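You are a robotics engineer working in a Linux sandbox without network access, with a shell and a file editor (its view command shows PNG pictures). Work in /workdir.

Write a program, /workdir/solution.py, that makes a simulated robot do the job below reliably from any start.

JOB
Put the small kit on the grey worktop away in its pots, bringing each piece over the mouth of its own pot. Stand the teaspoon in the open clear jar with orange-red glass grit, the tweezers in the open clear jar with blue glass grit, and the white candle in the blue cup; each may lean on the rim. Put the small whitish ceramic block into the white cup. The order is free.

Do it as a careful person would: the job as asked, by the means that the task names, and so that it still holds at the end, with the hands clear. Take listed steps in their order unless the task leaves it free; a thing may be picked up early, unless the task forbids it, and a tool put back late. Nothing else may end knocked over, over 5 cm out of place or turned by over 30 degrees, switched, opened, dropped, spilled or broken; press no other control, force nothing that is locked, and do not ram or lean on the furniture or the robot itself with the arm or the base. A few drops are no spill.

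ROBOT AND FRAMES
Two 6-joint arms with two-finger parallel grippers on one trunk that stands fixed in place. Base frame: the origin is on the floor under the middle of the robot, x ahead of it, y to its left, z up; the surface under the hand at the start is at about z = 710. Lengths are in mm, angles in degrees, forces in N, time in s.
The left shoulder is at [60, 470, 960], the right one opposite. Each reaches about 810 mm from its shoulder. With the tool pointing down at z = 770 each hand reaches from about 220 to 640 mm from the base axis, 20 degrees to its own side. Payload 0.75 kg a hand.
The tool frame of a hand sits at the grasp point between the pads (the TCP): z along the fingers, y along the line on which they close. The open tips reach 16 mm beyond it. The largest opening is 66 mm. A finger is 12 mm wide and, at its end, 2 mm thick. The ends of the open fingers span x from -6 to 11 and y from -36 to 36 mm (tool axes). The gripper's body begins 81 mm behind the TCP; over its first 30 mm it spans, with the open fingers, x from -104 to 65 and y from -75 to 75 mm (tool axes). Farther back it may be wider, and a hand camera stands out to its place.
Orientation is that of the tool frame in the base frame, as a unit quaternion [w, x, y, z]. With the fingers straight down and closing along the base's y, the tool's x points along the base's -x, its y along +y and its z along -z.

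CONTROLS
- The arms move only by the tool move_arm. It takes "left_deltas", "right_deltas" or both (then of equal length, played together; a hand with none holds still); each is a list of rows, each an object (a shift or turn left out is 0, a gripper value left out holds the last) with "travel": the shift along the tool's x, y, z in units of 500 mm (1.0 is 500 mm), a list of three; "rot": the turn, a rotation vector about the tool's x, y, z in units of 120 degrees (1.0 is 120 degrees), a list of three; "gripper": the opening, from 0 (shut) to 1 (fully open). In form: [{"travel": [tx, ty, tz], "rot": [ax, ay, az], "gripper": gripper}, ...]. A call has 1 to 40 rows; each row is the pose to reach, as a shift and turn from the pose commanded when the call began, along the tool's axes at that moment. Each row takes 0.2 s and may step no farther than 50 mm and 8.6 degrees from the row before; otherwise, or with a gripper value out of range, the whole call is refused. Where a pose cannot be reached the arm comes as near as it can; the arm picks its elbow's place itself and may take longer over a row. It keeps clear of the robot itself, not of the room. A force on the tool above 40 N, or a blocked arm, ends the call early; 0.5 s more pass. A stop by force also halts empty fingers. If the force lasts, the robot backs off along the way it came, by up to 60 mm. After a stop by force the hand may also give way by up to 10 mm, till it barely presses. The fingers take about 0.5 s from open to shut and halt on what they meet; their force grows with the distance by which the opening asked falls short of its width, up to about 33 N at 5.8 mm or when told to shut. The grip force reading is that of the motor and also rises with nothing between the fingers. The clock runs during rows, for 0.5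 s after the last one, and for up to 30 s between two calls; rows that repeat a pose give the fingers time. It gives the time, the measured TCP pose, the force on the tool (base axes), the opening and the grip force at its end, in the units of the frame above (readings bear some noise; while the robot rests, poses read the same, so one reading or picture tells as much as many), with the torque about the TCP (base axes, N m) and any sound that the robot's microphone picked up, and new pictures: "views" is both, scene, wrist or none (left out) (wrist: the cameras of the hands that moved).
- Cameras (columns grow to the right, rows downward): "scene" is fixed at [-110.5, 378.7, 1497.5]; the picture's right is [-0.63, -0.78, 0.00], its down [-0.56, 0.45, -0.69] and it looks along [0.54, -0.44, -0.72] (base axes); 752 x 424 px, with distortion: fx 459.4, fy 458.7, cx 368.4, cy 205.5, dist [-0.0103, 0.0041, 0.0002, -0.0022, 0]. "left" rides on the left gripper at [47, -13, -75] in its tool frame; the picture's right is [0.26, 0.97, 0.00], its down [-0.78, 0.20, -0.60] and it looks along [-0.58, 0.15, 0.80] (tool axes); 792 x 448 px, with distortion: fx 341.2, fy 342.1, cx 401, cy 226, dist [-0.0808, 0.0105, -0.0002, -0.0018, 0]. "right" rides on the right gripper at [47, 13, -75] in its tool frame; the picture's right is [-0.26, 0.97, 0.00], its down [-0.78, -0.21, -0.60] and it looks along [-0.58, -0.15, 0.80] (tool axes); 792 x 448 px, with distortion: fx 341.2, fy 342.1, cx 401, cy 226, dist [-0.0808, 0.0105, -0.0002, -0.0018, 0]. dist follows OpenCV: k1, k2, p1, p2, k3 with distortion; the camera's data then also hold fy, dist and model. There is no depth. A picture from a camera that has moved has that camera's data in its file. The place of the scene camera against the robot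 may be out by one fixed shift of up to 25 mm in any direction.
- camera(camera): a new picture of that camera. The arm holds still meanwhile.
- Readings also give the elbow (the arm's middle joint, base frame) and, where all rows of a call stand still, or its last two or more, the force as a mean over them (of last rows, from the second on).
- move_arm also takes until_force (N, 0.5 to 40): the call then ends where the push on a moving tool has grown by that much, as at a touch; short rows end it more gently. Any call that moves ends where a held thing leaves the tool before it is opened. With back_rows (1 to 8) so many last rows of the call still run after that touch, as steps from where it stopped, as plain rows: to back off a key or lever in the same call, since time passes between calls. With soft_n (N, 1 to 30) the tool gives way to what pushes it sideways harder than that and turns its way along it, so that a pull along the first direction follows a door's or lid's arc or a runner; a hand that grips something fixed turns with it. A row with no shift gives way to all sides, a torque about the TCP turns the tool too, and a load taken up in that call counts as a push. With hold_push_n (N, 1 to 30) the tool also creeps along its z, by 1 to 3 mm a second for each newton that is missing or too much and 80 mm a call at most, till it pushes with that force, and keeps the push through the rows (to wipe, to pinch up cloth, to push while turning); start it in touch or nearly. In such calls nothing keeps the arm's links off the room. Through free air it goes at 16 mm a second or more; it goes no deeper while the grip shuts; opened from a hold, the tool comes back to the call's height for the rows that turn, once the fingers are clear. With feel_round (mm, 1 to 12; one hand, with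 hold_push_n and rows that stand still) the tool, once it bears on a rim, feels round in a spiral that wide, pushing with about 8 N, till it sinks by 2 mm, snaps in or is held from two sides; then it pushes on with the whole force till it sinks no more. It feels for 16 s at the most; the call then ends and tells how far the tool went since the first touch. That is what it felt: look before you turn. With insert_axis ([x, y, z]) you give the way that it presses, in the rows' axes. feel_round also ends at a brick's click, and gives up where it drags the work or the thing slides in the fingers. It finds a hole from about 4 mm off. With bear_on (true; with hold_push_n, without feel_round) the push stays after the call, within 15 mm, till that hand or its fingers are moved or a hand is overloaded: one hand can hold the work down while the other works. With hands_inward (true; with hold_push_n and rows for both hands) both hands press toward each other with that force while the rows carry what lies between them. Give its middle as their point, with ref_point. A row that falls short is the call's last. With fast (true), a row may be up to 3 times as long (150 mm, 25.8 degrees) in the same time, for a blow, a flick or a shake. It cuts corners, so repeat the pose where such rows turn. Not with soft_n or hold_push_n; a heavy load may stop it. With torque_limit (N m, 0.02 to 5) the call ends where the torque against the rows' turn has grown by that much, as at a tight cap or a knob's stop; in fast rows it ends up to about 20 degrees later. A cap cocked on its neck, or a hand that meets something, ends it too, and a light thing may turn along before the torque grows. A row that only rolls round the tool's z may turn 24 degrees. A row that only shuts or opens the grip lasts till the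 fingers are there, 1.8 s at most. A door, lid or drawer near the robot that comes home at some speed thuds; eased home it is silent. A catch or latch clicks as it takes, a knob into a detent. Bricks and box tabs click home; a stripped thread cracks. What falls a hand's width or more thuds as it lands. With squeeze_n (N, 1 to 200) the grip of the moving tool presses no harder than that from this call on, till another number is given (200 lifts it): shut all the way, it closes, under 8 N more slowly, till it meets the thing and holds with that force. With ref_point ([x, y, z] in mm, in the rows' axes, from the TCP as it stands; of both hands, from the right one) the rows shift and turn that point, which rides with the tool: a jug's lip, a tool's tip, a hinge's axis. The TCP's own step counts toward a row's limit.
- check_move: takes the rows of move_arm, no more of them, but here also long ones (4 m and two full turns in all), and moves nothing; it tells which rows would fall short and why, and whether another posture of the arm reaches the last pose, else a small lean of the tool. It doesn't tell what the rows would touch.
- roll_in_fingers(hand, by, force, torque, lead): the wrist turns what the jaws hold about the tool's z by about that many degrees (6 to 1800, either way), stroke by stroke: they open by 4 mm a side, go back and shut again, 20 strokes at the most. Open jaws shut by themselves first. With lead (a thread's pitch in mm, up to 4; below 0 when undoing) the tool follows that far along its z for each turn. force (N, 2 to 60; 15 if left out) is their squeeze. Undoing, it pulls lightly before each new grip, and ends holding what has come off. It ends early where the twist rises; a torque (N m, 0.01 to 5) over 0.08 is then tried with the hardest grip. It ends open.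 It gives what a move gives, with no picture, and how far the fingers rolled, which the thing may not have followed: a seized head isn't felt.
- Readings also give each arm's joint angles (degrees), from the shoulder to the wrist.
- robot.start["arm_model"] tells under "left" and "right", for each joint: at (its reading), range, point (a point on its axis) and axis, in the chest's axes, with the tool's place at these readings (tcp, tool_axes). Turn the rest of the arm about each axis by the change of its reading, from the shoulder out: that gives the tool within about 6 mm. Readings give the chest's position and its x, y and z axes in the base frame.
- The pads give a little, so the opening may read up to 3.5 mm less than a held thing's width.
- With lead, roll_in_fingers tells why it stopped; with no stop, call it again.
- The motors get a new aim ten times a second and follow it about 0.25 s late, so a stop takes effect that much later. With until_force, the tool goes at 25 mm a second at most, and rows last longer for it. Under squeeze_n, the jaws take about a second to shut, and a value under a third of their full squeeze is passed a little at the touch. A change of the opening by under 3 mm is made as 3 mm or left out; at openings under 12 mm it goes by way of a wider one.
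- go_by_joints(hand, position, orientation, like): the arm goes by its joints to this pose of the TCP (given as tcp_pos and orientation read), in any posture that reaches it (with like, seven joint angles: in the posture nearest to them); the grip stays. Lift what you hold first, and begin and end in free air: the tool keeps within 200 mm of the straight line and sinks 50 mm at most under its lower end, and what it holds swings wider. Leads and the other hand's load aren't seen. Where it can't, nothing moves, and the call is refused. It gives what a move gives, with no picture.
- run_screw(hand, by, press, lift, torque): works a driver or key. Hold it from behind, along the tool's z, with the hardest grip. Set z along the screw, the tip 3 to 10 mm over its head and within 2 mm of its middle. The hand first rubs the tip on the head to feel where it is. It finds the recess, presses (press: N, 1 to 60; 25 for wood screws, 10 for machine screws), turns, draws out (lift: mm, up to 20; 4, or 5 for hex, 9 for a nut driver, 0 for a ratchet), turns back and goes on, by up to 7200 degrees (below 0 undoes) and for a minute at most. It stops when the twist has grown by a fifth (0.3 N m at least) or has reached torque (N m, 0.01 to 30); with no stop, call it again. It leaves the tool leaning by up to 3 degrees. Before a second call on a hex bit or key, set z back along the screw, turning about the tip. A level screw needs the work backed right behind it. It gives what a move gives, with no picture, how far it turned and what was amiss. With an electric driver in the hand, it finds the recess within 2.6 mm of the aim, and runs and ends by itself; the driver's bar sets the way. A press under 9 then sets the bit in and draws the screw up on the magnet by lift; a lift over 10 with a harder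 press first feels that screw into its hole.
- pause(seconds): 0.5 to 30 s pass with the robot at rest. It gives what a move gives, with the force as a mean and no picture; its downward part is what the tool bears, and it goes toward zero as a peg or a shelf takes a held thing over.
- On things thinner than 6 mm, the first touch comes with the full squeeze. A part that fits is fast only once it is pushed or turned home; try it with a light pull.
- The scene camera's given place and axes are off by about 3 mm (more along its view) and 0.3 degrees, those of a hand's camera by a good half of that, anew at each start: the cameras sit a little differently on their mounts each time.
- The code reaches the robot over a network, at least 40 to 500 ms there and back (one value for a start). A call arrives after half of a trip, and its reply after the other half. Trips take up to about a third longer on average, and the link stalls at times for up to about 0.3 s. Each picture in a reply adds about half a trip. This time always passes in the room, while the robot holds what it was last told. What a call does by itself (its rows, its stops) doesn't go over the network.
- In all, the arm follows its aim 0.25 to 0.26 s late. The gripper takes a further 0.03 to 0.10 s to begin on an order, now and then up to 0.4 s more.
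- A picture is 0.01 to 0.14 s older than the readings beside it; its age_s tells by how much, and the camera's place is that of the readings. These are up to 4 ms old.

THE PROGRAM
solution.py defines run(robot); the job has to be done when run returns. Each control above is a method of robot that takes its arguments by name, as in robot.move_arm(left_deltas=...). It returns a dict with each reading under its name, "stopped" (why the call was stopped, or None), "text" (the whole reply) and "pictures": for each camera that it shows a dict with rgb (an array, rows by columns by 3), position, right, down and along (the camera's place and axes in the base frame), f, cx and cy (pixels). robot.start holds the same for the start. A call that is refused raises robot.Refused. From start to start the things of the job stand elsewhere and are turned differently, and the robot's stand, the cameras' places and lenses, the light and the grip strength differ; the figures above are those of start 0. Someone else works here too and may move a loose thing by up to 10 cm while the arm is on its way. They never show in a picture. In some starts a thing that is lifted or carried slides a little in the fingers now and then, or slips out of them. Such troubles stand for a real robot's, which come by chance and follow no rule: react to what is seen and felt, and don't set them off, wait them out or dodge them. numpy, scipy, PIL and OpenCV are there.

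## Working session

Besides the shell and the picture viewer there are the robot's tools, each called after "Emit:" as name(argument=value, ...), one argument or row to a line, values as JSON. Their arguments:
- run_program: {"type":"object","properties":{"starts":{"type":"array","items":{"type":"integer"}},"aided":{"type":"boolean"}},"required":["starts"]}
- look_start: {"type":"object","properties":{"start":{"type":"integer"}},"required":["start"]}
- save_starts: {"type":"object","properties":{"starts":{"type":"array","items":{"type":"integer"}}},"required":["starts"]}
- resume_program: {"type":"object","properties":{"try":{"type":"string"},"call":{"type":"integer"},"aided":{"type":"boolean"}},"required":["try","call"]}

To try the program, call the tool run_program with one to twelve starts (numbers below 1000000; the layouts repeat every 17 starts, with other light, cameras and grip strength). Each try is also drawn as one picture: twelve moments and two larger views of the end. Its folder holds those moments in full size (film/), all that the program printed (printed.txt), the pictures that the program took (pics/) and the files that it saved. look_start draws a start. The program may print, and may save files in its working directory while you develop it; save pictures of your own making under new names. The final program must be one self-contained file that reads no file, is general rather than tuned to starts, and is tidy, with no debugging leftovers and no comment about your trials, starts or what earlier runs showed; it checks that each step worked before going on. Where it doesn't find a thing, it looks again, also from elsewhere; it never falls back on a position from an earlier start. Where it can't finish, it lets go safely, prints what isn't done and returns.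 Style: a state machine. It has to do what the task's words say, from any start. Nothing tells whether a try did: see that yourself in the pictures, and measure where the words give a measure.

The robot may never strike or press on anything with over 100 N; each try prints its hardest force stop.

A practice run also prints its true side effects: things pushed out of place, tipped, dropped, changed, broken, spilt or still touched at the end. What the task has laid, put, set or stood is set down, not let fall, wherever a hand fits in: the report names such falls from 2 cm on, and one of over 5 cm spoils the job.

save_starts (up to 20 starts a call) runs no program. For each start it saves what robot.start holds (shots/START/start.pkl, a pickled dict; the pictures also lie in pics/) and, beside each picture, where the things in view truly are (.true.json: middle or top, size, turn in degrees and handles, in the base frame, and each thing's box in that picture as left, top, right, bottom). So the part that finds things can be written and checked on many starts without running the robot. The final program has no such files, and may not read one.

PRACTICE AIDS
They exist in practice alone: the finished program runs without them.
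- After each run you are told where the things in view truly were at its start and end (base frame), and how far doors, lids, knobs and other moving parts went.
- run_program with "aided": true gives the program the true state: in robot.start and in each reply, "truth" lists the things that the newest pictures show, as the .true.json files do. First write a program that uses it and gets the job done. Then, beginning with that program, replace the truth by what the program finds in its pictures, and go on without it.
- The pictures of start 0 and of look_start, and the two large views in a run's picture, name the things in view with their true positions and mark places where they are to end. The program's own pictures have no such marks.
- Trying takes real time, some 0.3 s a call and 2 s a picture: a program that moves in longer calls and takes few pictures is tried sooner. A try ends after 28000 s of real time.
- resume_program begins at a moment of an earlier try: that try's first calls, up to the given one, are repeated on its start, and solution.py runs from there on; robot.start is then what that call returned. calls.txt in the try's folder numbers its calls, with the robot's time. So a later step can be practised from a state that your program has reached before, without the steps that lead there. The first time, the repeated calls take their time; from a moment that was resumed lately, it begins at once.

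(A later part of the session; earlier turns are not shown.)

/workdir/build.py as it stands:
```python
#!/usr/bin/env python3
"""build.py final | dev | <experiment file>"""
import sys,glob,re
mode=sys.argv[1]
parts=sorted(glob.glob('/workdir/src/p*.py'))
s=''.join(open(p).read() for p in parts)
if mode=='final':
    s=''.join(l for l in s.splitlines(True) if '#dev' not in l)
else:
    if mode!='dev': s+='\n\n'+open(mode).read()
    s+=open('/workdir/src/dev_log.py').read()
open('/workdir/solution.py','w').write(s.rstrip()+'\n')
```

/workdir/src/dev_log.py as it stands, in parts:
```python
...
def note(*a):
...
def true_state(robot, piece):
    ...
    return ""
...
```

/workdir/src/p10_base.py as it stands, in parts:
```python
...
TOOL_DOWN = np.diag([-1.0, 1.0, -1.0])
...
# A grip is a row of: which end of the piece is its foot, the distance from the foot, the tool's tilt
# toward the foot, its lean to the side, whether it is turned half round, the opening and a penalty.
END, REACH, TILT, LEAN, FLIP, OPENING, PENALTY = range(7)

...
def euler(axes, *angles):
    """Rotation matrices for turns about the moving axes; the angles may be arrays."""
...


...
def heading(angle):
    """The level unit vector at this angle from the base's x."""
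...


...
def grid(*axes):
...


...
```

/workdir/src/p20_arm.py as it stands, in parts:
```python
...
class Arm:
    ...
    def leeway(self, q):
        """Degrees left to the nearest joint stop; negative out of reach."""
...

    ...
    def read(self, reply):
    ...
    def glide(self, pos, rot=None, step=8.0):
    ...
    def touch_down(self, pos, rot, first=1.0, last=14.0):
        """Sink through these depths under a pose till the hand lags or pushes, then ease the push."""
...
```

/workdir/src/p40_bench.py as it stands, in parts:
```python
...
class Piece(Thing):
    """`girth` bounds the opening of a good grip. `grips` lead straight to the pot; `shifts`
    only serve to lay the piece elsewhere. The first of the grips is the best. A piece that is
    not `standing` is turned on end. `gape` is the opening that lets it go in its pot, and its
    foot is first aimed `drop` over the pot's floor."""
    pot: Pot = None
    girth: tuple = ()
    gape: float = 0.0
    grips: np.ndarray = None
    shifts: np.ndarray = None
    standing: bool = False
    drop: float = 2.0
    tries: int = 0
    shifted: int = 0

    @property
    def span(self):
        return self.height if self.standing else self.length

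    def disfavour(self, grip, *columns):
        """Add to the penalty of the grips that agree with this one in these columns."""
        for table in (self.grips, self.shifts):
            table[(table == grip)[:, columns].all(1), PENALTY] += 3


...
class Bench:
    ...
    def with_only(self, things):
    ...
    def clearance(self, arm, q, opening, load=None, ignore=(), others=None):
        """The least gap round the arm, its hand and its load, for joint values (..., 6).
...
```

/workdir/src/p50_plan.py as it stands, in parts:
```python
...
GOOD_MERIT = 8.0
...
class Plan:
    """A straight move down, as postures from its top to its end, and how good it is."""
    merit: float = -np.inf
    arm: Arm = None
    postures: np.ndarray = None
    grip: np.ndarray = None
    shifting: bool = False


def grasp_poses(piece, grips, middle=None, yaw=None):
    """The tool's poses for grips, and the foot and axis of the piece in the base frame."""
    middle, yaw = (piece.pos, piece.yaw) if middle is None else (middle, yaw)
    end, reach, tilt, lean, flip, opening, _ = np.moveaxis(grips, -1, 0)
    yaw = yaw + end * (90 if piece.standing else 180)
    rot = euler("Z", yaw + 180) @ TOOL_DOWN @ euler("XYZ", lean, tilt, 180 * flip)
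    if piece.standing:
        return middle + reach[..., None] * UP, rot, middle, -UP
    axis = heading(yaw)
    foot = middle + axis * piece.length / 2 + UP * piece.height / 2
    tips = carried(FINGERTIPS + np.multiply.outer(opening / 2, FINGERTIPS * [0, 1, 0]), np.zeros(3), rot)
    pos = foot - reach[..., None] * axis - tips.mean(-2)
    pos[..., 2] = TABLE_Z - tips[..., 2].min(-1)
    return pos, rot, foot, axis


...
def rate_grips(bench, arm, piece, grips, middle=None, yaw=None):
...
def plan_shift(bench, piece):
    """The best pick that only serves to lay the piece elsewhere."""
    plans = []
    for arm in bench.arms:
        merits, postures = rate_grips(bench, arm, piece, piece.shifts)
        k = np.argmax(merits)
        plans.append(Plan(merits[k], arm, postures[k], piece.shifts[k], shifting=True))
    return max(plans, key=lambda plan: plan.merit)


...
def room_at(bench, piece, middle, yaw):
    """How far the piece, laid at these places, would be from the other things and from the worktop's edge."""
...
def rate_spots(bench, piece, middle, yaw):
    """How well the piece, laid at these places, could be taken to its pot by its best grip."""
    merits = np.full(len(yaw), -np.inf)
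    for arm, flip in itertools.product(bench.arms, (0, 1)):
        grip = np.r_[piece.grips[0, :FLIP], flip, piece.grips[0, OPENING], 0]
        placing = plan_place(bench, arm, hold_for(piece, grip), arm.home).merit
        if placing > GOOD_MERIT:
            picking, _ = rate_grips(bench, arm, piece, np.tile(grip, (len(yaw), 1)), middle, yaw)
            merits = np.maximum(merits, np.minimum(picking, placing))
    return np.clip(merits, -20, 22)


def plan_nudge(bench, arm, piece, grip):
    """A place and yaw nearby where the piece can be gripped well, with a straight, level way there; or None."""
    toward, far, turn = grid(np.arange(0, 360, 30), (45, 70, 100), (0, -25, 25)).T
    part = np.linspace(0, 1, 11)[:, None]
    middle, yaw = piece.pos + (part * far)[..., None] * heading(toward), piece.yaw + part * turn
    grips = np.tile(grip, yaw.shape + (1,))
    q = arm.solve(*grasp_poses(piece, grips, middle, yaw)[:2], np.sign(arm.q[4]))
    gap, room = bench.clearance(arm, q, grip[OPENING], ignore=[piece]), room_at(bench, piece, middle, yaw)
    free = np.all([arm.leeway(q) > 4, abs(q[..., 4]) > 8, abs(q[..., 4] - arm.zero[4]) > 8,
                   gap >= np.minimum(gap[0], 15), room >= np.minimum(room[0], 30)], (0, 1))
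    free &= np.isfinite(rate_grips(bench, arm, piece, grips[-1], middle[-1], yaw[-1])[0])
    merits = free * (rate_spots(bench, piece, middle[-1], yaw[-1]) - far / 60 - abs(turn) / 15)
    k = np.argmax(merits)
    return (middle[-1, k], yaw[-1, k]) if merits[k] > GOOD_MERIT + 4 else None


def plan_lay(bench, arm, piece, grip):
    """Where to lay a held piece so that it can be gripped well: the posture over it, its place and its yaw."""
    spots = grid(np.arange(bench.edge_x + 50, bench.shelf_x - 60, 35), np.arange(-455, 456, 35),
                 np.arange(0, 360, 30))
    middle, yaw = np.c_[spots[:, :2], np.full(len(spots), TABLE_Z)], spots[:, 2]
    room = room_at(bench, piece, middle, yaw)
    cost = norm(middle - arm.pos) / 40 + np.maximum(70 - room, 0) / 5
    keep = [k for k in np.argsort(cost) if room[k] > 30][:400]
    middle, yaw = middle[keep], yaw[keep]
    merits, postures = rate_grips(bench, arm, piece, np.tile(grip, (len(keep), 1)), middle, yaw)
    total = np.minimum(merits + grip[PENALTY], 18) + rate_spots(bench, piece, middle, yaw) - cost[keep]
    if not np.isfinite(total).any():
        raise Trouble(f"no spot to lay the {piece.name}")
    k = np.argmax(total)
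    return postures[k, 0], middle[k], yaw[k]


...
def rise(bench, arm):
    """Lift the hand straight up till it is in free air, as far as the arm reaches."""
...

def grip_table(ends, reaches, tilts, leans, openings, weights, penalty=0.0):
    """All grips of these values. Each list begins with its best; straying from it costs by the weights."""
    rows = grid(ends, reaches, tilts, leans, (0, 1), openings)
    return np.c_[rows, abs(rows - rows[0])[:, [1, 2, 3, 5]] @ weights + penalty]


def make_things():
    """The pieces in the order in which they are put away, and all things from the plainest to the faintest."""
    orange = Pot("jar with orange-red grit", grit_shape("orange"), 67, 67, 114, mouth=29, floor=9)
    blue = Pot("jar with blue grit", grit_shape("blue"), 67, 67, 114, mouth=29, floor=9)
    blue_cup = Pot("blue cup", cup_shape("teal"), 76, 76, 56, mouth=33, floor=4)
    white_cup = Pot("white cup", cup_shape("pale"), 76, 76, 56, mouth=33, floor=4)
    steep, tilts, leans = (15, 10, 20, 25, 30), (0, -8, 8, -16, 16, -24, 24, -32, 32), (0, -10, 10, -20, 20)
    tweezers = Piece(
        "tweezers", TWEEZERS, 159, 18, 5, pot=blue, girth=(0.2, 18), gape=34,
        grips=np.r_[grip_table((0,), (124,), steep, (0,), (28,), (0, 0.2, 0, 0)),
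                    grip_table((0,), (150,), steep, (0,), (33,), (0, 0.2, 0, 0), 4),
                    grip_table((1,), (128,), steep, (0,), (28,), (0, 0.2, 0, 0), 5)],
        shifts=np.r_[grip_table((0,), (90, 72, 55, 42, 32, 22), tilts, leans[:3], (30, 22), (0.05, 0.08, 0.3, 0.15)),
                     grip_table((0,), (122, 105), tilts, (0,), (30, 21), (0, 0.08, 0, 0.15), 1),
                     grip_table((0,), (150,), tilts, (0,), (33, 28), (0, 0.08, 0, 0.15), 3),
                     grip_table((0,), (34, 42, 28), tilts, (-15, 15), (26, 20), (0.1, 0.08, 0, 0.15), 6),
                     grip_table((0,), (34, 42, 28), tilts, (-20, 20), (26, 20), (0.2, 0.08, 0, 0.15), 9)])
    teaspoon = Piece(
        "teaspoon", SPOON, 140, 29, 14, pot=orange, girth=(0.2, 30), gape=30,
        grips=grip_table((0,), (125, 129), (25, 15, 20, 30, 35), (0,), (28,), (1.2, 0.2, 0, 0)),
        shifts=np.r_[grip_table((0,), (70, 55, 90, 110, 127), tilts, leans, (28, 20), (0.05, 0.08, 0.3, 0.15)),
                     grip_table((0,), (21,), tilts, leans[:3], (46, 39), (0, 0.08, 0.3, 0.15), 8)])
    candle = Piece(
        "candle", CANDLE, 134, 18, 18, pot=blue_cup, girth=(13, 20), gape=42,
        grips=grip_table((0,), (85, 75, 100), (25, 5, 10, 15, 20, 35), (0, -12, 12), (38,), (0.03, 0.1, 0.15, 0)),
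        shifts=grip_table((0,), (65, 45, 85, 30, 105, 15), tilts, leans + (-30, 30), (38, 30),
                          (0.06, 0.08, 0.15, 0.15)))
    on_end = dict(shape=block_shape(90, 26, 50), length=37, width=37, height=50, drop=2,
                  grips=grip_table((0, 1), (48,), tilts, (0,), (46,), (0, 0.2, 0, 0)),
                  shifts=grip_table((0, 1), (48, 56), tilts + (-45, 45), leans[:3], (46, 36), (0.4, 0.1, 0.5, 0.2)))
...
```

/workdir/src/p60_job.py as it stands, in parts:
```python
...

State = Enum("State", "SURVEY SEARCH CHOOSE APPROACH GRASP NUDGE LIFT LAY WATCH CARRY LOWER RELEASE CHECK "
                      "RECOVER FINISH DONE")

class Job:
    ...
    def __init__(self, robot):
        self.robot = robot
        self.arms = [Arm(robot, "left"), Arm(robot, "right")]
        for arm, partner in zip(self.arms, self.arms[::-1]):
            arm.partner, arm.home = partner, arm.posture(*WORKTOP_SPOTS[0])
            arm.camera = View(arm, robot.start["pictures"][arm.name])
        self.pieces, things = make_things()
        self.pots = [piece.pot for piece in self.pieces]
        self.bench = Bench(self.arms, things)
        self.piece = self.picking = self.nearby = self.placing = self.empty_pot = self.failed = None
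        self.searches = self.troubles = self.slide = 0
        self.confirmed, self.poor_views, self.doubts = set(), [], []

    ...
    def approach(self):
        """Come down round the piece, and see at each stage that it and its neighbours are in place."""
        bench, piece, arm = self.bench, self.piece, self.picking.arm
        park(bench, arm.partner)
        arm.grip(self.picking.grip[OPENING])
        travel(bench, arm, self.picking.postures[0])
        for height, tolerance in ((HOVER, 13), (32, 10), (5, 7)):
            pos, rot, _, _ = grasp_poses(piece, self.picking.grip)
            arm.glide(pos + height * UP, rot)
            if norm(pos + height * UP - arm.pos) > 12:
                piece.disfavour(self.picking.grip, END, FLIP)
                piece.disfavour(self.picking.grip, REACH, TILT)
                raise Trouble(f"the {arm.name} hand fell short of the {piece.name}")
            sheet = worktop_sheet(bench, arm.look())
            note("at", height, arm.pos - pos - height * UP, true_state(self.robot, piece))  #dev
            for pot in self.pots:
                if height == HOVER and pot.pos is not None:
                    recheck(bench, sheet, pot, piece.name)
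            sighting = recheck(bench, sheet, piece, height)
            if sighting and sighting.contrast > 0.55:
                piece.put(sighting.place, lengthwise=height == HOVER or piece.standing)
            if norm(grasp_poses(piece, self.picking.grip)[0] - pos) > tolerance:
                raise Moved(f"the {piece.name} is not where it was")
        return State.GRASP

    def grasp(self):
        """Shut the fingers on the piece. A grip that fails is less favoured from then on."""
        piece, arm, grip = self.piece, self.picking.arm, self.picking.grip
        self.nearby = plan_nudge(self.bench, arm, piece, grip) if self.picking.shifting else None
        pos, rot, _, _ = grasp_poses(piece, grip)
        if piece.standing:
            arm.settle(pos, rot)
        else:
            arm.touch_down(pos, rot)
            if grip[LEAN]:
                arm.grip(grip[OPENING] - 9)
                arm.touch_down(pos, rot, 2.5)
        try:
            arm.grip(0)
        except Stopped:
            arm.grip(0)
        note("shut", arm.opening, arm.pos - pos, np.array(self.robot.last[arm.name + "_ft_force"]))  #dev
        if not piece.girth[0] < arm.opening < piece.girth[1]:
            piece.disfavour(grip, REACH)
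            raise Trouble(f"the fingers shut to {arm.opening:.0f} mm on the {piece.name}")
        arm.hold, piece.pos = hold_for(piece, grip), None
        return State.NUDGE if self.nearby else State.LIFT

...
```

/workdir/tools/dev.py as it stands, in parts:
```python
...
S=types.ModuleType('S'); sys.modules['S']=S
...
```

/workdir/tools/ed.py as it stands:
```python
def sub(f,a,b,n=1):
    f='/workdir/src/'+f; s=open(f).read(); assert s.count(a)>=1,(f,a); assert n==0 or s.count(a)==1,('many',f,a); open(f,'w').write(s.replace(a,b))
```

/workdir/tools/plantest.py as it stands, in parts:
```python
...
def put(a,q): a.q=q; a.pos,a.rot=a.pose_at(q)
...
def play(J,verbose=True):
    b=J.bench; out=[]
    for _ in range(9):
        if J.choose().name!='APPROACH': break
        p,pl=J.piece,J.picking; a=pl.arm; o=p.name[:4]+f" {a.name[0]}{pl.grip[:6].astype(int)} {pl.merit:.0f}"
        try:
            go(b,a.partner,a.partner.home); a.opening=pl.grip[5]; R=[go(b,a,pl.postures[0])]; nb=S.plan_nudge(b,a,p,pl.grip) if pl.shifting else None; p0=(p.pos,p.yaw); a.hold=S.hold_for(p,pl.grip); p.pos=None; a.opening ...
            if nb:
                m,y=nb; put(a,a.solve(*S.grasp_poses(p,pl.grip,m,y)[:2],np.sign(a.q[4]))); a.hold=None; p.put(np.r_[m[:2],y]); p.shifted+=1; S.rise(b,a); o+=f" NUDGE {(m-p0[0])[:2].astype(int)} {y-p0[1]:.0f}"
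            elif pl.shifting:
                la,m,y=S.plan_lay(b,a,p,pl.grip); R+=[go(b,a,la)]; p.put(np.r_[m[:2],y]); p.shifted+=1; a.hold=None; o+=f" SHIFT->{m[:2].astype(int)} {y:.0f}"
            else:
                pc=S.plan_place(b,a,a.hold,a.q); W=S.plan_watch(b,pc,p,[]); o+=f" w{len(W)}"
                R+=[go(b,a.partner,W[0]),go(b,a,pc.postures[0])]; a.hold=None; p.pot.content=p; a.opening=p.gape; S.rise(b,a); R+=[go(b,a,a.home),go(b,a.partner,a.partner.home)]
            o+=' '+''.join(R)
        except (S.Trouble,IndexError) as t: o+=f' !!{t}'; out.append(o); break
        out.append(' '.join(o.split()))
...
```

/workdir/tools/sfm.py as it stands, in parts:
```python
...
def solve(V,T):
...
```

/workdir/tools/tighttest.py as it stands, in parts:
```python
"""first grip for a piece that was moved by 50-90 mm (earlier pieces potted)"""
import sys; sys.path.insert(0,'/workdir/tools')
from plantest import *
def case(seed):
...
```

View /workdir/view/a.png

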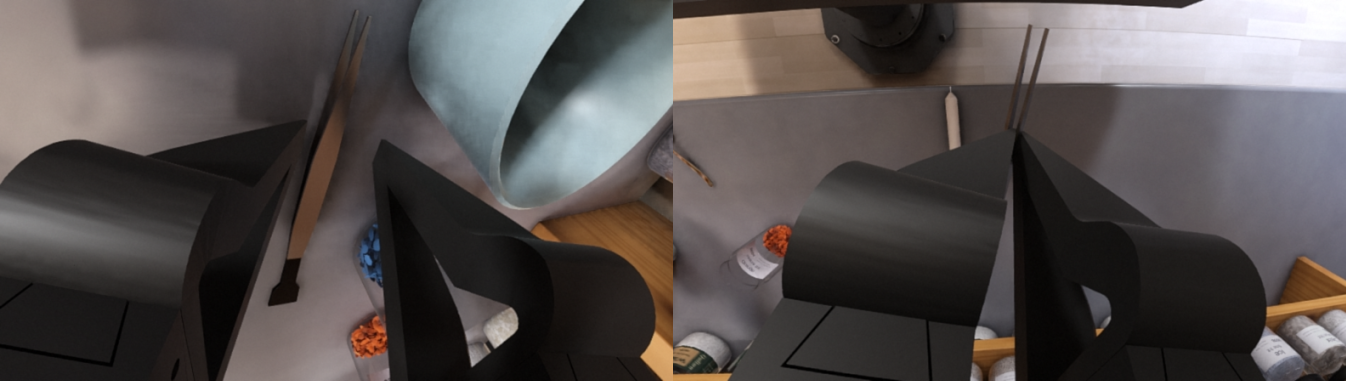

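```bash
cd /workdir
cp -r src /tmp/src_bak9; cat > /tmp/e7.py <<'EOF'
import sys; sys.path.insert(0,'/workdir/tools')
from ed import sub
sub('p10_base.py','''# toward the foot, its lean to the side, whether it is turned half round, the opening and a penalty.
END, REACH, TILT, LEAN, FLIP, OPENING, PENALTY = range(7)''','''# toward the foot, its lean to the side, whether it is turned half round, the opening, an offset to the
# side and a penalty. With an offset it is a rake: both fingers stand beside the piece, tilted over it.
END, REACH, TILT, LEAN, FLIP, OPENING, BESIDE, PENALTY = range(8)''')
sub('p50_plan.py','end, reach, tilt, lean, flip, opening, _ =','end, reach, tilt, lean, flip, opening, beside, _ =')
sub('p50_plan.py','rot = euler("Z", yaw + 180) @ TOOL_DOWN @ euler("XYZ"','rot = euler("Z", yaw + 180 + 90 * np.sign(beside)) @ TOOL_DOWN @ euler("XYZ"')
sub('p50_plan.py','pos = foot - reach[..., None] * axis - tips.mean(-2)','pos = foot - reach[..., None] * axis + beside[..., None] * heading(yaw + 90) - tips.mean(-2)')
sub('p50_plan.py','''    """A straight move down, as postures from its top to its end, and how good it is."""''','''    """A straight move down, as postures from its top to its end, and how good it is.

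    For a pick that is only `shifting` the piece, `nearby` may hold a place and yaw to move it to.
    """''')
sub('p50_plan.py','''    shifting: bool = False
''','''    shifting: bool = False
    nearby: tuple = None
''')
sub('p50_plan.py','''    """The best pick that only serves to lay the piece elsewhere."""
    plans = []
    for arm in bench.arms:
        merits, postures = rate_grips(bench, arm, piece, piece.shifts)
        k = np.argmax(merits)
        plans.append(Plan(merits[k], arm, postures[k], piece.shifts[k], shifting=True))
    return max(plans, key=lambda plan: plan.merit)
''','''    """The best pick or rake that only serves to move the piece elsewhere."""
    best = Plan()
    for arm in bench.arms:
        merits, postures = rate_grips(bench, arm, piece, piece.shifts)
        for k in np.argsort(-merits):
            if merits[k] <= best.merit:
                break
            grip = piece.shifts[k]
            nearby = plan_nudge(bench, arm, piece, grip, np.sign(postures[k, 0, 4]))
            if nearby or not grip[BESIDE]:
                best = Plan(merits[k], arm, postures[k], grip, True, nearby)
    return best
''')
sub('p50_plan.py','flip, piece.grips[0, OPENING], 0]','flip, piece.grips[0, OPENING:PENALTY], 0]')
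old=open('/workdir/src/p50_plan.py').read()
a=old.index('def plan_nudge('); b=old.index('def plan_lay(')
new='''def plan_nudge(bench, arm, piece, grip, branch):
    """A place and yaw nearby, with a straight and level way there; None if there is none.

    A held piece has to get where it can be gripped well. A rake only has to make room round it.
    """
    ways = grid(np.arange(0, 360, 30), (45, 70, 100), (0, -25, 25))
    if grip[BESIDE]:
        ways = grid(piece.yaw - 90 * np.sign(grip[BESIDE]) + np.array([0, -20, 20]), (40, 60, 80), (0,))
    toward, far, turn = ways.T
    part = np.linspace(0, 1, 11)[:, None]
    middle, yaw = piece.pos + (part * far)[..., None] * heading(toward), piece.yaw + part * turn
    grips = np.tile(grip, yaw.shape + (1,))
    q = arm.solve(*grasp_poses(piece, grips, middle, yaw)[:2], branch)
    gap = np.array([bench.clearance(arm, row, grip[OPENING], ignore=[piece], others=[arm.partner.home]) for row in q])
    room = room_at(bench, piece, middle, yaw)
    free = np.all([arm.leeway(q) > 4, abs(q[..., 4]) > 8, abs(q[..., 4] - arm.zero[4]) > 8,
                   gap >= np.minimum(gap[0], 15), room >= np.minimum(room[0], 30)], (0, 1))
    free &= np.isfinite(rate_grips(bench, arm, piece, grips[-1], middle[-1], yaw[-1])[0])
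    if not free.any():
        return None
    merits = rate_spots(bench, piece, middle[-1], yaw[-1])
    if grip[BESIDE]:
        gain = room[-1] - room[0] + merits - 5
    else:
        gain = merits - far / 60 - abs(turn) / 15 - GOOD_MERIT - 4
    k = np.argmax(free * gain)
    return (middle[-1, k], yaw[-1, k]) if free[k] and gain[k] > 0 else None


'''
open('/workdir/src/p50_plan.py','w').write(old[:a]+new+old[b:])
sub('p50_plan.py','''    rows = grid(ends, reaches, tilts, leans, (0, 1), openings)
    return np.c_[rows, abs(rows - rows[0])[:, [1, 2, 3, 5]] @ weights + penalty]''','''    rows = grid(ends, reaches, tilts, leans, (0, 1), openings, {beside, -beside})
    return np.c_[rows, abs(rows - rows[0])[:, [REACH, TILT, LEAN, OPENING]] @ weights + penalty]''')
sub('p50_plan.py','weights, penalty=0.0):','weights, penalty=0, beside=0):')
old=open('/workdir/src/p50_plan.py').read()
a=old.index('        shifts=np.r_[grip_table((0,), (90, 72'); b=old.index('    teaspoon = Piece(')
new='''        shifts=np.r_[grip_table((0,), (90, 105, 122, 72, 55, 42, 32), tilts, (0,), (30, 22), (0.05, 0.08, 0, 0.15)),
                     grip_table((0,), (150,), tilts, (0,), (33, 28), (0, 0.08, 0, 0.15), 3),
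                     grip_table((0,), (75, 60, 90, 105), raking, (0,), (60, 35), (0.05, 0.08, 0, 0.05), 6, 21)])
'''
open('/workdir/src/p50_plan.py','w').write(old[:a]+new+old[b:])
sub('p50_plan.py','''(46, 39), (0, 0.08, 0.3, 0.15), 8)])''','''(46, 39), (0, 0.08, 0.3, 0.15), 8),
                     grip_table((0,), (72, 85, 60), raking, (0,), (60, 35), (0.1, 0.08, 0, 0.05), 7, 25)])''')
sub('p50_plan.py','''    steep, tilts, leans = (15, 10, 20, 25, 30), (0, -8, 8, -16, 16, -24, 24, -32, 32), (0, -10, 10, -20, 20)
''','''    tilts, leans = (0, -8, 8, -16, 16, -24, 24, -32, 32), (0, -10, 10, -20, 20)
    steep, raking = (15, 10, 20, 25, 30), (5, 15, 25, 32, 39)
''')
sub('p60_job.py','APPROACH GRASP NUDGE LIFT LAY WATCH CARRY LOWER RELEASE CHECK "\n                      "RECOVER','APPROACH RAKE GRASP NUDGE LIFT LAY WATCH CARRY LOWER RELEASE CHECK "\n                      "RECOVER')
sub('p60_job.py','self.picking = self.nearby = ','self.picking = ')
sub('p60_job.py','''        self.nearby = plan_nudge(self.bench, arm, piece, grip) if self.picking.shifting else None
''','')
sub('p60_job.py','self.nearby','self.picking.nearby',0)
sub('p60_job.py','''        return State.GRASP

''','''        return State.RAKE if self.picking.grip[BESIDE] else State.GRASP

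    def rake(self):
        """Draw the piece away from its neighbours with the open fingers, then see where it has got to."""
        piece, arm, grip = self.piece, self.picking.arm, self.picking.grip
        middle, yaw = self.picking.nearby
        arm.touch_down(*grasp_poses(piece, grip)[:2])
        note("rake from", arm.pos, true_state(self.robot, piece))  #dev
        arm.glide(arm.pos + middle - piece.pos, step=4.0)
        note("rake to", arm.pos, np.array(self.robot.last[arm.name + "_ft_force"]), true_state(self.robot, piece))  #dev
        piece.put(np.r_[middle[:2], yaw])
        piece.disfavour(grip, REACH, TILT)
        piece.tries += 1
        rise(self.bench, arm)
        return State.SEARCH

''')
sub('p40_bench.py','only serve to lay the piece elsewhere','only serve to move the piece elsewhere')
EOF
python3 /tmp/e7.py; python3 - <<'EOF'
s=open('/workdir/tools/plantest.py').read()
s=s.replace("nb=S.plan_nudge(b,a,p,pl.grip) if pl.shifting else None","nb=pl.nearby").replace("pl.grip[:6]","pl.grip[:7 if pl.grip[6] else 6]")
open('/workdir/tools/plantest.py','w').write(s)
EOF
./build.py dev; export OMP_NUM_THREADS=1; python3 tools/plantest.py 2 14 9 15 2>&1 | cut -c1-400 & python3 tools/tighttest.py $(grep -E "NONE|merit (-[0-9]+) |tweezers.*shift \S+ \S+ \S+ -?[12][05] " /tmp/t1.txt | grep -v block | cut -d' ' -f1) 2>&1 | tr -s ' ' | cut -c1-100; wait
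```

```text
19 2 tweezers [438 58 83] gap 18 n 5 merit 2 shift 0 105 39 0 1 35 -21
31 14 tweezers [489 128 -30] gap 12 n 1 NONE
85 0 tweezers [445 82 -91] gap 20 n 2 merit 12 shift 0 90 32 0 0 60 21
87 2 tweezers [428 54 75] gap 24 n 5 merit 9 shift 0 105 32 0 1 35 -21
94 9 tweezers [312 153 132] gap 12 n 1 merit 14 shift 0 72 -16 0 0 30 0
106 4 teaspoon [376 144 85] gap 12 n 3 merit -0 shift 0 21 -24 -10 1 46 0
113 11 teaspoon [431 33 105] gap 3 n 10 merit -6 shift 0 60 39 0 0 35 -25
118 16 teaspoon [427 165 -56] gap 16 n 2 NONE
167 14 tweezers [526 131 -20] gap 8 n 2 NONE
174 4 teaspoon [375 113 99] gap 10 n 2 merit -9 shift 0 21 -32 0 1 46 0
223 2 tweezers [442 58 87] gap 16 n 7 merit -3 shift 0 105 39 0 1 35 -21
235 14 tweezers [495 141 -16] gap 10 n 3 NONE
236 15 tweezers [ 353 241 -194] gap 6 n 1 merit 2 direct 1 128 15 0 1 28 0
246 8 teaspoon [ 419 41 -116] gap 4 n 3 merit 4 shift 0 21 -24 10 0 39 0
254 16 teaspoon [404 163 -80] gap 15 n 6 NONE
297 8 tweezers [251 224 -84] gap 17 n 2 merit 14 shift 0 75 25 0 0 60 -21
303 14 tweezers [468 220 12] gap 8 n 1 merit -2 shift 0 150 32 0 0 33 0
310 4 teaspoon [376 124 86] gap 11 n 5 NONE
322 16 teaspoon [415 182 -84] gap 5 n 8 NONE
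359 2 tweezers [434 57 87] gap 24 n 12 merit 4 shift 0 105 39 0 1 35 -21
372 15 tweezers [ 321 243 -179] gap 13 n 2 merit 9 shift 0 72 -24 0 0 30 0
378 4 teaspoon [373 124 77] gap 14 n 1 merit 7 shift 0 127 32 -20 1 20 0
385 11 teaspoon [430 17 95] gap 16 n 1 merit -5 shift 0 127 24 -20 1 28 0
2 bloc r[ 0 48 0 0 1 46] 24 w287 11111 | twee l[ 0 105 32 0 1 60 -21] 6 NUDGE [-76 -22] 0 2 | twee r[ 0 150 15 0 1 33] 18 w1198 11211 | teas r[ 0 125 15 0 1 28] 12 w750 11211 | cand l[ 0 85 25 12 1 38] 20 w643 11211 14.0
14 bloc r[ 0 48 0 0 0 46] 24 w134 11211 | twee l[ 0 55 16 0 0 22] 6 SHIFT->[450 420] 330 13 | twee l[ 0 150 10 0 1 33] 17 w1202 11211 | teas r[ 0 125 15 0 0 28] 8 w1019 11211 | cand l[ 0 65 0 0 1 38] 24 NUDGE [ 35 -60] 25 1 | cand l[ 0 85 25 0 1 38] 22 w293 11221 25.7
9 bloc r[ 0 48 0 0 1 46] 24 w583 11111 | twee l[ 0 42 0 0 0 30] 19 SHIFT->[380 245] 180 12 | twee l[ 0 150 15 0 1 33] 16 w409 11211 | teas l[ 0 125 25 0 0 28] 16 w731 21211 | cand l[ 0 65 0 0 1 38] 24 NUDGE [ 35 -60] 25 1 | cand l[ 0 85 25 0 1 38] 22 w109 11311 20.8
15 bloc r[ 0 48 0 0 1 46] 22 w210 11111 | twee l[ 0 55 0 0 0 22] 15 SHIFT->[380 420] 150 13 | twee l[ 0 150 10 0 0 33] 16 w672 11311 | teas l[ 0 70 16 0 1 28] 20 NUDGE [-35 -60] 0 1 | teas l[ 0 125 25 0 1 28] 17 w945 11211 | cand l[ 0 65 0 -10 1 38] 20 NUDGE [38 22] 25 1 | cand l[ 0 85 25 0 1 38] 18 w506 11611 21.4
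```

```bash
cd /workdir && cat > /tmp/l2.py <<'EOF'
import sys; sys.path.insert(0,'/workdir/tools')
from tighttest import *
for seed in map(int,sys.argv[1:]):
    J,p,pl,d=case(seed); b=J.bench.with_only(J.pots); R=[]
    G=np.r_[S.grip_table((0,),np.arange(20,150,8),np.arange(-44,45,4),(0,),(20,),(0,0,0,0)),S.grip_table((0,),np.arange(15,140,12),np.arange(-8,46,6),(0,),(35,10),(0,0,0,0),0,19)]
    for a in J.arms:
        m,q=S.rate_grips(b,a,p,G)
        R+=[(round(m[k],1),a.name[0],G[k,1:7].astype(int).tolist()) for k in range(len(m)) if np.isfinite(m[k])]
    R.sort(reverse=True); print(seed,p.name,*[' '.join(map(str,r)) for r in [r for r in R if r[2][-1]][:3]+[r for r in R if not r[2][-1]][:2]],sep=' | ')
EOF
export OMP_NUM_THREADS=1; python3 /tmp/l2.py 31 167 235 | cut -c1-250 & python3 /tmp/l2.py 118 254 310 322 | cut -c1-250; wait
```

```text
31 | tweezers | 3.8 l [75, 28, 0, 1, 10, -19] | 1.9 l [75, 34, 0, 1, 10, -19] | 1.7 l [87, 40, 0, 1, 10, -19] | 5.8 l [148, 44, 0, 1, 20, 0] | 1.5 l [148, 40, 0, 1, 20, 0]
167 | tweezers | 6.3 l [111, 22, 0, 1, 10, -19] | 3.9 l [111, 28, 0, 1, 35, -19] | 3.9 l [111, 28, 0, 1, 10, -19]
235 | tweezers | 6.0 l [75, -8, 0, 1, 35, 19] | 6.0 l [75, -8, 0, 1, 10, 19] | 4.4 l [75, 28, 0, 1, 35, -19]
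118 | teaspoon | 3.4 l [148, 40, 0, 0, 20, 0]
254 | teaspoon | 10.8 l [27, 40, 0, 1, 10, 19] | 10.3 l [39, 40, 0, 0, 35, 19] | 10.3 l [39, 40, 0, 0, 10, 19]
310 | teaspoon
322 | teaspoon | 6.9 l [15, 40, 0, 0, 10, 19] | 6.8 l [27, 40, 0, 0, 10, 19] | 4.4 l [15, 40, 0, 1, 10, 19]
```

```bash
cd /workdir && cat > /tmp/e8.py <<'EOF'
import sys; sys.path.insert(0,'/workdir/tools')
from ed import sub
sub('p50_plan.py','(75, 60, 90, 105), raking, (0,), (60, 35), (0.05, 0.08, 0, 0.05), 6, 21)','(75, 60, 90, 108), raking, (0,), (60, 35, 12), (0.05, 0.08, 0, 0.08), 6, 19)')
sub('p50_plan.py','(72, 85, 60), raking, (0,), (60, 35), (0.1, 0.08, 0, 0.05), 7, 25)','(72, 88, 56, 40), raking, (0,), (60, 35, 12), (0.1, 0.08, 0, 0.08), 7, 24)')
EOF
python3 /tmp/e8.py; ./build.py dev; export OMP_NUM_THREADS=1; python3 tools/plantest.py 2 2>&1 | cut -c1-200 & python3 tools/tighttest.py 31 167 235 254 322 2>&1 | tr -s ' ' | cut -c1-100; wait
```

```text
31 14 tweezers [489 128 -30] gap 12 n 1 NONE
167 14 tweezers [526 131 -20] gap 8 n 2 NONE
235 14 tweezers [495 141 -16] gap 10 n 3 NONE
254 16 teaspoon [404 163 -80] gap 15 n 6 merit -10 shift 0 40 39 0 0 35 24
322 16 teaspoon [415 182 -84] gap 5 n 8 NONE
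2 bloc r[ 0 48 0 0 1 46] 24 w287 11111 | twee l[ 0 60 39 0 1 12 -19] 7 NUDGE [-76 -22] 0 1 | twee r[ 0 150 15 0 1 33] 18 w1198 11211 | teas r[ 0 125 15 0 1 28] 12 w750 11211 | cand l[ 0 85 25 12 1 38]
```

Emit:
run_program(
  starts=[121,53,155,172],
  aided=true,
)

```text
start 121: the program ran to its end; ended at 817 s after 463 calls; force stops 0; side effects: none; picture: runs/019_start121/film.png
truly, at the start (base frame, mm): teaspoon middle [356.0, -175.0, 717.0], turned -152.0 degrees; jar use orange top [524.0, -43.0, 714.0], turned 26.0 degrees; tweezers middle [435.0, 112.0, 711.0], turned 86.0 degrees; jar use blue top [498.0, 83.0, 714.0], turned 166.0 degrees; spare candle middle [353.0, 280.0, 719.0], turned -90.0 degrees; cup top [489.0, 192.0, 714.0], turned 88.0 degrees; tall kiln post middle [344.0, -278.0, 735.0], turned 170.0 degrees; mixing cup middle [533.0, -292.0, 738.0], turned 11.0 degrees; frit jar middle [524.0, -43.0, 767.0], turned 26.0 degrees; frit jar middle [498.0, 83.0, 767.0], turned 166.0 degrees; tweezers arm middle [436.0, 125.0, 715.0], turned to -0.0 degrees (shut 0.0, open 4.0); frit stock jar middle [693.0, 104.0, 1065.0], turned -104.0 degrees; mixing cup middle [489.0, 192.0, 738.0], turned 88.0 degrees; jar lid middle [698.0, -197.0, 1012.0], turned -96.0 degrees; frit stock jar middle [704.0, 179.0, 1065.0], turned -82.0 degrees; powder stock jar middle [698.0, -197.0, 960.0], turned -96.0 degrees
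truly, at the end (base frame, mm): teaspoon middle [536.0, -42.0, 786.0], turned -179.0 degrees; jar use orange top [524.0, -43.0, 714.0], turned 26.0 degrees; tweezers middle [485.0, 84.0, 794.0], turned 169.0 degrees; jar use blue top [498.0, 83.0, 714.0], turned 166.0 degrees; spare candle middle [491.0, 189.0, 781.0], turned 83.0 degrees; cup top [490.0, 190.0, 714.0], turned 89.0 degrees; tall kiln post middle [535.0, -292.0, 739.0], turned -130.0 degrees; mixing cup middle [535.0, -291.0, 738.0], turned 11.0 degrees; jar lid middle [693.0, -343.0, 1012.0], turned -86.0 degrees; powder stock jar middle [701.0, -309.0, 1137.0], turned -105.0 degrees; powder stock jar middle [704.0, -383.0, 1137.0], turned -108.0 degrees; frit stock jar middle [701.0, 347.0, 1065.0], turned -89.0 degrees; frit stock jar middle [700.0, 361.0, 1213.0], turned -103.0 degrees; jar lid middle [701.0, -309.0, 1189.0], turned -105.0 degrees; frit stock jar middle [699.0, 260.0, 1065.0], turned -84.0 degrees; frit stock jar middle [700.0, 274.0, 1213.0], turned -88.0 degrees
truly, parts that move: tweezers arm turns from 0 (shut) to 4 (open) degrees: -0 at the start, -0 to 0.2 on the way, -0 at the end
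approach: the tweezers is not where it was
approach: the candle is not where it was

start 53: the program ran to its end; ended at 754 s after 463 calls; force stops 0; side effects: none; picture: runs/019_start53/film.png
truly, at the start (base frame, mm): teaspoon middle [356.0, -175.0, 717.0], turned -152.0 degrees; jar use orange top [524.0, -43.0, 714.0], turned 26.0 degrees; tweezers middle [435.0, 112.0, 711.0], turned 86.0 degrees; jar use blue top [498.0, 83.0, 714.0], turned 166.0 degrees; spare candle middle [353.0, 280.0, 719.0], turned -90.0 degrees; cup top [489.0, 192.0, 714.0], turned 88.0 degrees; tall kiln post middle [344.0, -278.0, 735.0], turned 170.0 degrees; mixing cup middle [533.0, -292.0, 738.0], turned 11.0 degrees; jar lid middle [698.0, -197.0, 1012.0], turned -96.0 degrees; jar lid middle [695.0, -271.0, 1012.0], turned -89.0 degrees; powder stock jar middle [695.0, -271.0, 960.0], turned -89.0 degrees; powder stock jar middle [698.0, -197.0, 960.0], turned -96.0 degrees; frit jar middle [498.0, 83.0, 767.0], turned 166.0 degrees; jar lid middle [693.0, -343.0, 1012.0], turned -86.0 degrees; powder stock jar middle [704.0, -234.0, 1137.0], turned -84.0 degrees; tweezers arm middle [436.0, 125.0, 715.0], turned to -0.0 degrees (shut 0.0, open 4.0)
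truly, at the end (base frame, mm): teaspoon middle [537.0, -42.0, 786.0], turned 173.0 degrees; tweezers middle [493.0, 97.0, 792.0], turned -59.0 degrees; jar use blue top [498.0, 83.0, 714.0], turned 166.0 degrees; spare candle middle [491.0, 193.0, 781.0], turned 88.0 degrees; cup top [490.0, 191.0, 714.0], turned 89.0 degrees; tall kiln post middle [536.0, -292.0, 739.0], turned -120.0 degrees; mixing cup middle [534.0, -291.0, 738.0], turned 11.0 degrees; jar lid middle [693.0, -343.0, 1012.0], turned -86.0 degrees; powder stock jar middle [701.0, -309.0, 1137.0], turned -105.0 degrees; jar lid middle [701.0, 347.0, 1117.0], turned -89.0 degrees; powder stock jar middle [704.0, -383.0, 1137.0], turned -108.0 degrees; frit stock jar middle [701.0, 347.0, 1065.0], turned -89.0 degrees; jar lid middle [695.0, -271.0, 1012.0], turned -89.0 degrees; jar lid middle [699.0, 260.0, 1117.0], turned -84.0 degrees; jar lid middle [700.0, 434.0, 1117.0], turned -91.0 degrees; frit stock jar middle [700.0, 361.0, 1213.0], turned -103.0 degrees
truly, parts that move: tweezers arm turns from 0 (shut) to 4 (open) degrees: -0 at the start, -0 to -0 on the way, -0 at the end
approach: the tweezers is not where it was
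approach: the candle is not where it was

start 155: the program ran to its end; ended at 1089 s after 542 calls; force stops 0; side effects: none; picture: runs/019_start155/film.png
truly, at the start (base frame, mm): teaspoon middle [356.0, -175.0, 717.0], turned -152.0 degrees; tweezers middle [435.0, 112.0, 711.0], turned 86.0 degrees; jar use blue top [498.0, 83.0, 714.0], turned 166.0 degrees; spare candle middle [353.0, 280.0, 719.0], turned -90.0 degrees; cup top [489.0, 192.0, 714.0], turned 88.0 degrees; tall kiln post middle [344.0, -278.0, 735.0], turned 170.0 degrees; mixing cup middle [533.0, -292.0, 738.0], turned 11.0 degrees; frit jar middle [498.0, 83.0, 767.0], turned 166.0 degrees; tweezers arm middle [436.0, 125.0, 715.0], turned to -0.0 degrees (shut 0.0, open 4.0); mixing cup middle [489.0, 192.0, 738.0], turned 88.0 degrees; frit stock jar middle [704.0, 179.0, 1065.0], turned -82.0 degrees; jar lid middle [700.0, 189.0, 968.0], turned -109.0 degrees; jar lid middle [704.0, 109.0, 968.0], turned -94.0 degrees; frit stock jar middle [699.0, 260.0, 1065.0], turned -84.0 degrees; jar lid middle [698.0, -197.0, 1012.0], turned -96.0 degrees; frit jar middle [524.0, -43.0, 767.0], turned 26.0 degrees
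truly, at the end (base frame, mm): teaspoon middle [529.0, -44.0, 788.0], turned 129.0 degrees; tweezers middle [514.0, 81.0, 794.0], turned -14.0 degrees; jar use blue top [498.0, 83.0, 714.0], turned 166.0 degrees; spare candle middle [495.0, 191.0, 781.0], turned 89.0 degrees; cup top [491.0, 191.0, 714.0], turned 88.0 degrees; tall kiln post middle [531.0, -289.0, 739.0], turned -120.0 degrees; mixing cup middle [534.0, -292.0, 738.0], turned 11.0 degrees; jar lid middle [693.0, -343.0, 1012.0], turned -86.0 degrees; powder stock jar middle [701.0, -309.0, 1137.0], turned -105.0 degrees; powder stock jar middle [704.0, -383.0, 1137.0], turned -108.0 degrees; frit stock jar middle [701.0, 347.0, 1065.0], turned -89.0 degrees; jar lid middle [694.0, -271.0, 1012.0], turned -89.0 degrees; jar lid middle [701.0, -309.0, 1189.0], turned -105.0 degrees; frit stock jar middle [699.0, 260.0, 1065.0], turned -84.0 degrees; jar lid middle [704.0, -383.0, 1189.0], turned -108.0 degrees; frit stock jar middle [700.0, 434.0, 1065.0], turned -91.0 degrees
truly, parts that move: tweezers arm turns from 0 (shut) to 4 (open) degrees: -0 at the start, -0 to 0.3 on the way, -0 at the end
approach: the tweezers is not where it was
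lift: the right arm stopped: stopped in row 8 (right hand): the held thing left the tool; the commanded pose is now the measured one
approach: the candle is not where it was
Not confirmed: the tweezers was not seen in the jar with blue grit.

start 172: the program ran to its end; ended at 720 s after 462 calls; force stops 0; side effects: none; picture: runs/019_start172/film.png
truly, at the start (base frame, mm): teaspoon middle [356.0, -175.0, 717.0], turned -152.0 degrees; jar use orange top [524.0, -43.0, 714.0], turned 26.0 degrees; tweezers middle [435.0, 112.0, 711.0], turned 86.0 degrees; jar use blue top [498.0, 83.0, 714.0], turned 166.0 degrees; spare candle middle [353.0, 280.0, 719.0], turned -90.0 degrees; cup top [489.0, 192.0, 714.0], turned 88.0 degrees; tall kiln post middle [344.0, -278.0, 735.0], turned 170.0 degrees; mixing cup middle [533.0, -292.0, 738.0], turned 11.0 degrees; frit jar middle [498.0, 83.0, 767.0], turned 166.0 degrees; tweezers arm middle [436.0, 125.0, 715.0], turned to -0.0 degrees (shut 0.0, open 4.0); frit jar middle [524.0, -43.0, 767.0], turned 26.0 degrees; jar lid middle [698.0, -197.0, 1012.0], turned -96.0 degrees; mixing cup middle [489.0, 192.0, 738.0], turned 88.0 degrees; powder stock jar middle [698.0, -197.0, 960.0], turned -96.0 degrees; jar lid middle [694.0, -271.0, 1012.0], turned -89.0 degrees; powder stock jar middle [694.0, -271.0, 960.0], turned -89.0 degrees
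truly, at the end (base frame, mm): teaspoon middle [535.0, -41.0, 786.0], turned -170.0 degrees; jar use orange top [524.0, -43.0, 714.0], turned 26.0 degrees; tweezers middle [485.0, 81.0, 794.0], turned -169.0 degrees; jar use blue top [498.0, 83.0, 714.0], turned 166.0 degrees; spare candle middle [495.0, 191.0, 781.0], turned 88.0 degrees; cup top [492.0, 191.0, 714.0], turned 88.0 degrees; tall kiln post middle [534.0, -291.0, 739.0], turned -119.0 degrees; mixing cup middle [533.0, -292.0, 738.0], turned 11.0 degrees; jar lid middle [693.0, -343.0, 1012.0], turned -86.0 degrees; powder stock jar middle [701.0, -309.0, 1137.0], turned -105.0 degrees; powder stock jar middle [704.0, -383.0, 1137.0], turned -108.0 degrees; frit stock jar middle [701.0, 347.0, 1065.0], turned -89.0 degrees; jar lid middle [694.0, -271.0, 1012.0], turned -89.0 degrees; jar lid middle [699.0, 260.0, 1117.0], turned -84.0 degrees; jar lid middle [701.0, -309.0, 1189.0], turned -105.0 degrees; frit stock jar middle [700.0, 361.0, 1213.0], turned -103.0 degrees
truly, parts that move: tweezers arm turns from 0 (shut) to 4 (open) degrees: -0 at the start, -0 to 0.1 on the way, -0 at the end
approach: the tweezers is not where it was
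approach: the candle is not where it was
```

```bash
cd /workdir
for r in 121 53 155 172; do echo == $r; grep "plan tw\|rake\|TROUBLE\|recheck tw\|find tw" runs/019_start$r/notes.txt | tr -s ' ' | cut -c1-125 | head -19; done | cut -c1-125 | head -70
```

```text
== 121
[98] find tweezers 0 [429.7 110.7 86.2] [0.6 8.3 8.7]
[141] plan tweezers left [ 0. 60. 39. 0. 1. 12. -19. 13.3] 6.51 True
[148] recheck tweezers 32 [ 4. -0.1 -2.6] 0.18 0.44 0.06 DOUBT
[148] TROUBLE the tweezers is not where it was
[183] find tweezers 0 [429.7 110.8 86.3] [0.6 8.2 9.1]
[183] plan tweezers left [ 0. 60. 39. 0. 1. 12. -19. 13.3] 6.53 True
[190] recheck tweezers 32 [ 3.7 0. -3.5] 0.16 0.41 0.08 DOUBT
[192] recheck tweezers 5 [ 1.5 -1. -4.3] 0.57 0.79 0.01 
[196] rake from [444.4 125. 728.1] TRUE [435.0, 112.0, 711.0] yaw 86.0 tilt 0 z [710.0, 712.0]
[197] rake to [365.9 104. 728. ] [ 7.5 -11.1 -11.8] TRUE [368.0, 90.0, 711.0] yaw 136.0 tilt 0 z [710.0, 712.0]
[230] find tweezers 0 [361.8 88.2 496.6] [0.9 8.7 8. ]
[230] plan tweezers left [ 1. 128. 15. 0. 1. 28. 0. 5.] 13.35 False
[235] recheck tweezers 90.00 [ 1.4 1. -2.2] 0.88 0.98 -0.41 
[237] recheck tweezers 32 [ 0.5 -1.4 0.7] 0.84 1.00 -0.40 
[239] recheck tweezers 5 [-0.5 1. -0.4] 0.71 1.00 -0.32 
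[344] TROUBLE the candle is not where it was
== 53
[98] find tweezers 0 [430.8 111.2 86.2] [0.4 8.2 7.8]
[143] plan tweezers left [ 0. 60. 39. 0. 1. 12. -19. 13.3] 6.01 True
[150] recheck tweezers 32 [ 2.1 0. -3. ] 0.19 0.41 0.08 DOUBT
[150] TROUBLE the tweezers is not where it was
[185] find tweezers 0 [430.7 111.3 86.1] [0.6 8.1 8.6]
[185] plan tweezers left [ 0. 108. 32. 0. 1. 60. -19. 9.8] 6.18 True
[191] recheck tweezers 90.00 [0. 2.2 0.5] 0.29 0.24 0.02 
[193] recheck tweezers 32 [ 2.8 -0.7 -2.3] 0.59 0.75 -0.03 
[195] recheck tweezers 5 [ 0.9 -0.7 -0.9] 0.61 0.85 -0.20 
[199] rake from [443.1 79.2 728.7] TRUE [435.0, 112.0, 711.0] yaw 86.0 tilt 0 z [710.0, 712.0]
[200] rake to [362.9 57.2 729. ] [ 7.9 -12.5 -10.4] TRUE [365.0, 95.0, 711.0] yaw 81.0 tilt 0 z [710.0, 712.0]
[233] find tweezers 0 [360.4 94.6 440.6] [0.4 8.1 6.5]
[233] plan tweezers right [ 0. 150. 15. 0. 1. 33. 0. 4.] 17.80 False
[238] recheck tweezers 90.00 [-0.5 0.7 0. ] 0.86 1.00 -0.30 
[240] recheck tweezers 32 [ 0. -0.2 0. ] 0.90 1.00 -0.41 
[242] recheck tweezers 5 [ 0.2 -0.2 -0.2] 0.90 1.00 -0.39 
[342] TROUBLE the candle is not where it was
== 155
[98] find tweezers 0 [430.8 111.8 86.5] [0.7 8.5 7.9]
[137] plan tweezers left [ 0. 60. 39. 0. 1. 12. -19. 13.3] 6.81 True
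[144] recheck tweezers 32 [ 3.5 -0.8 -3. ] 0.15 0.47 0.07 DOUBT
[144] TROUBLE the tweezers is not where it was
[179] find tweezers 0 [430.9 111.8 86.3] [1.1 8.6 9. ]
[179] plan tweezers left [ 0. 60. 39. 0. 1. 12. -19. 13.3] 6.35 True
[186] recheck tweezers 32 [ 2.5 -1.7 -3.5] 0.16 0.47 0.06 DOUBT
[188] recheck tweezers 5 [ 2.5 -1.5 -4. ] 0.63 0.83 -0.08 
[192] rake from [445.3 126.2 728.3] TRUE [435.0, 112.0, 711.0] yaw 86.0 tilt 0 z [710.0, 712.0]
[193] rake to [365.4 106.3 728.4] [ 7.6 -11.3 -11.5] TRUE [368.0, 90.0, 711.0] yaw 141.0 tilt 0 z [710.0, 712.0]
[226] find tweezers 0 [363.1 88.9 141.3] [1.2 8.9 8.2]
[226] plan tweezers left [ 1. 128. 20. 0. 1. 28. 0. 6.] 14.17 False
[231] recheck tweezers 90.00 [ 2.2 0.5 -2.2] 0.87 0.89 -0.39 
[233] recheck tweezers 32 [ 0.7 -1. 0.5] 0.83 0.99 -0.36 
[235] recheck tweezers 5 [-1.4 0.5 1.2] 0.55 1.00 0.02 
[329] TROUBLE the right arm stopped: stopped in row 8 (right hand): the held thing left the tool; the commanded pose is now t
[425] TROUBLE the candle is not where it was
== 172
[98] find tweezers 0 [429.7 110.2 86.2] [0.7 8.5 8.2]
[140] plan tweezers left [ 0. 60. 39. 0. 1. 12. -19. 13.3] 6.42 True
[147] recheck tweezers 32 [ 2.7 -0.2 -3.2] 0.18 0.43 0.07 DOUBT
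[147] TROUBLE the tweezers is not where it was
[182] find tweezers 0 [429.6 110.6 86.4] [0.7 8.4 8.7]
[182] plan tweezers left [ 0. 60. 39. 0. 1. 12. -19. 13.3] 6.01 True
[189] recheck tweezers 32 [ 1.8 2.3 -4. ] 0.21 0.42 0.07 DOUBT
[191] recheck tweezers 5 [ 2.3 -1.6 -4.3] 0.64 0.79 -0.06 
[195] rake from [444.6 124.3 727.9] TRUE [435.0, 112.0, 711.0] yaw 86.0 tilt 0 z [710.0, 712.0]
[196] rake to [366.5 103.2 728. ] [ 8.4 -10.8 -12.1] TRUE [367.0, 90.0, 711.0] yaw 134.0 tilt 0 z [710.0, 712.0]
[229] find tweezers 0 [360.8 88.1 134.5] [1. 8.9 7.6]
[229] plan tweezers left [ 1. 128. 15. 0. 1. 28. 0. 5.] 13.34 False
[234] recheck tweezers 90.00 [ 0.5 -1.2 0.3] 0.86 0.96 -0.37 
[236] recheck tweezers 32 [ 0.8 1.4 -1.9] 0.86 0.99 -0.36 
[238] recheck tweezers 5 [-1. 1.9 -0.2] 0.73 1.00 -0.31 
[341] TROUBLE the candle is not where it was
```

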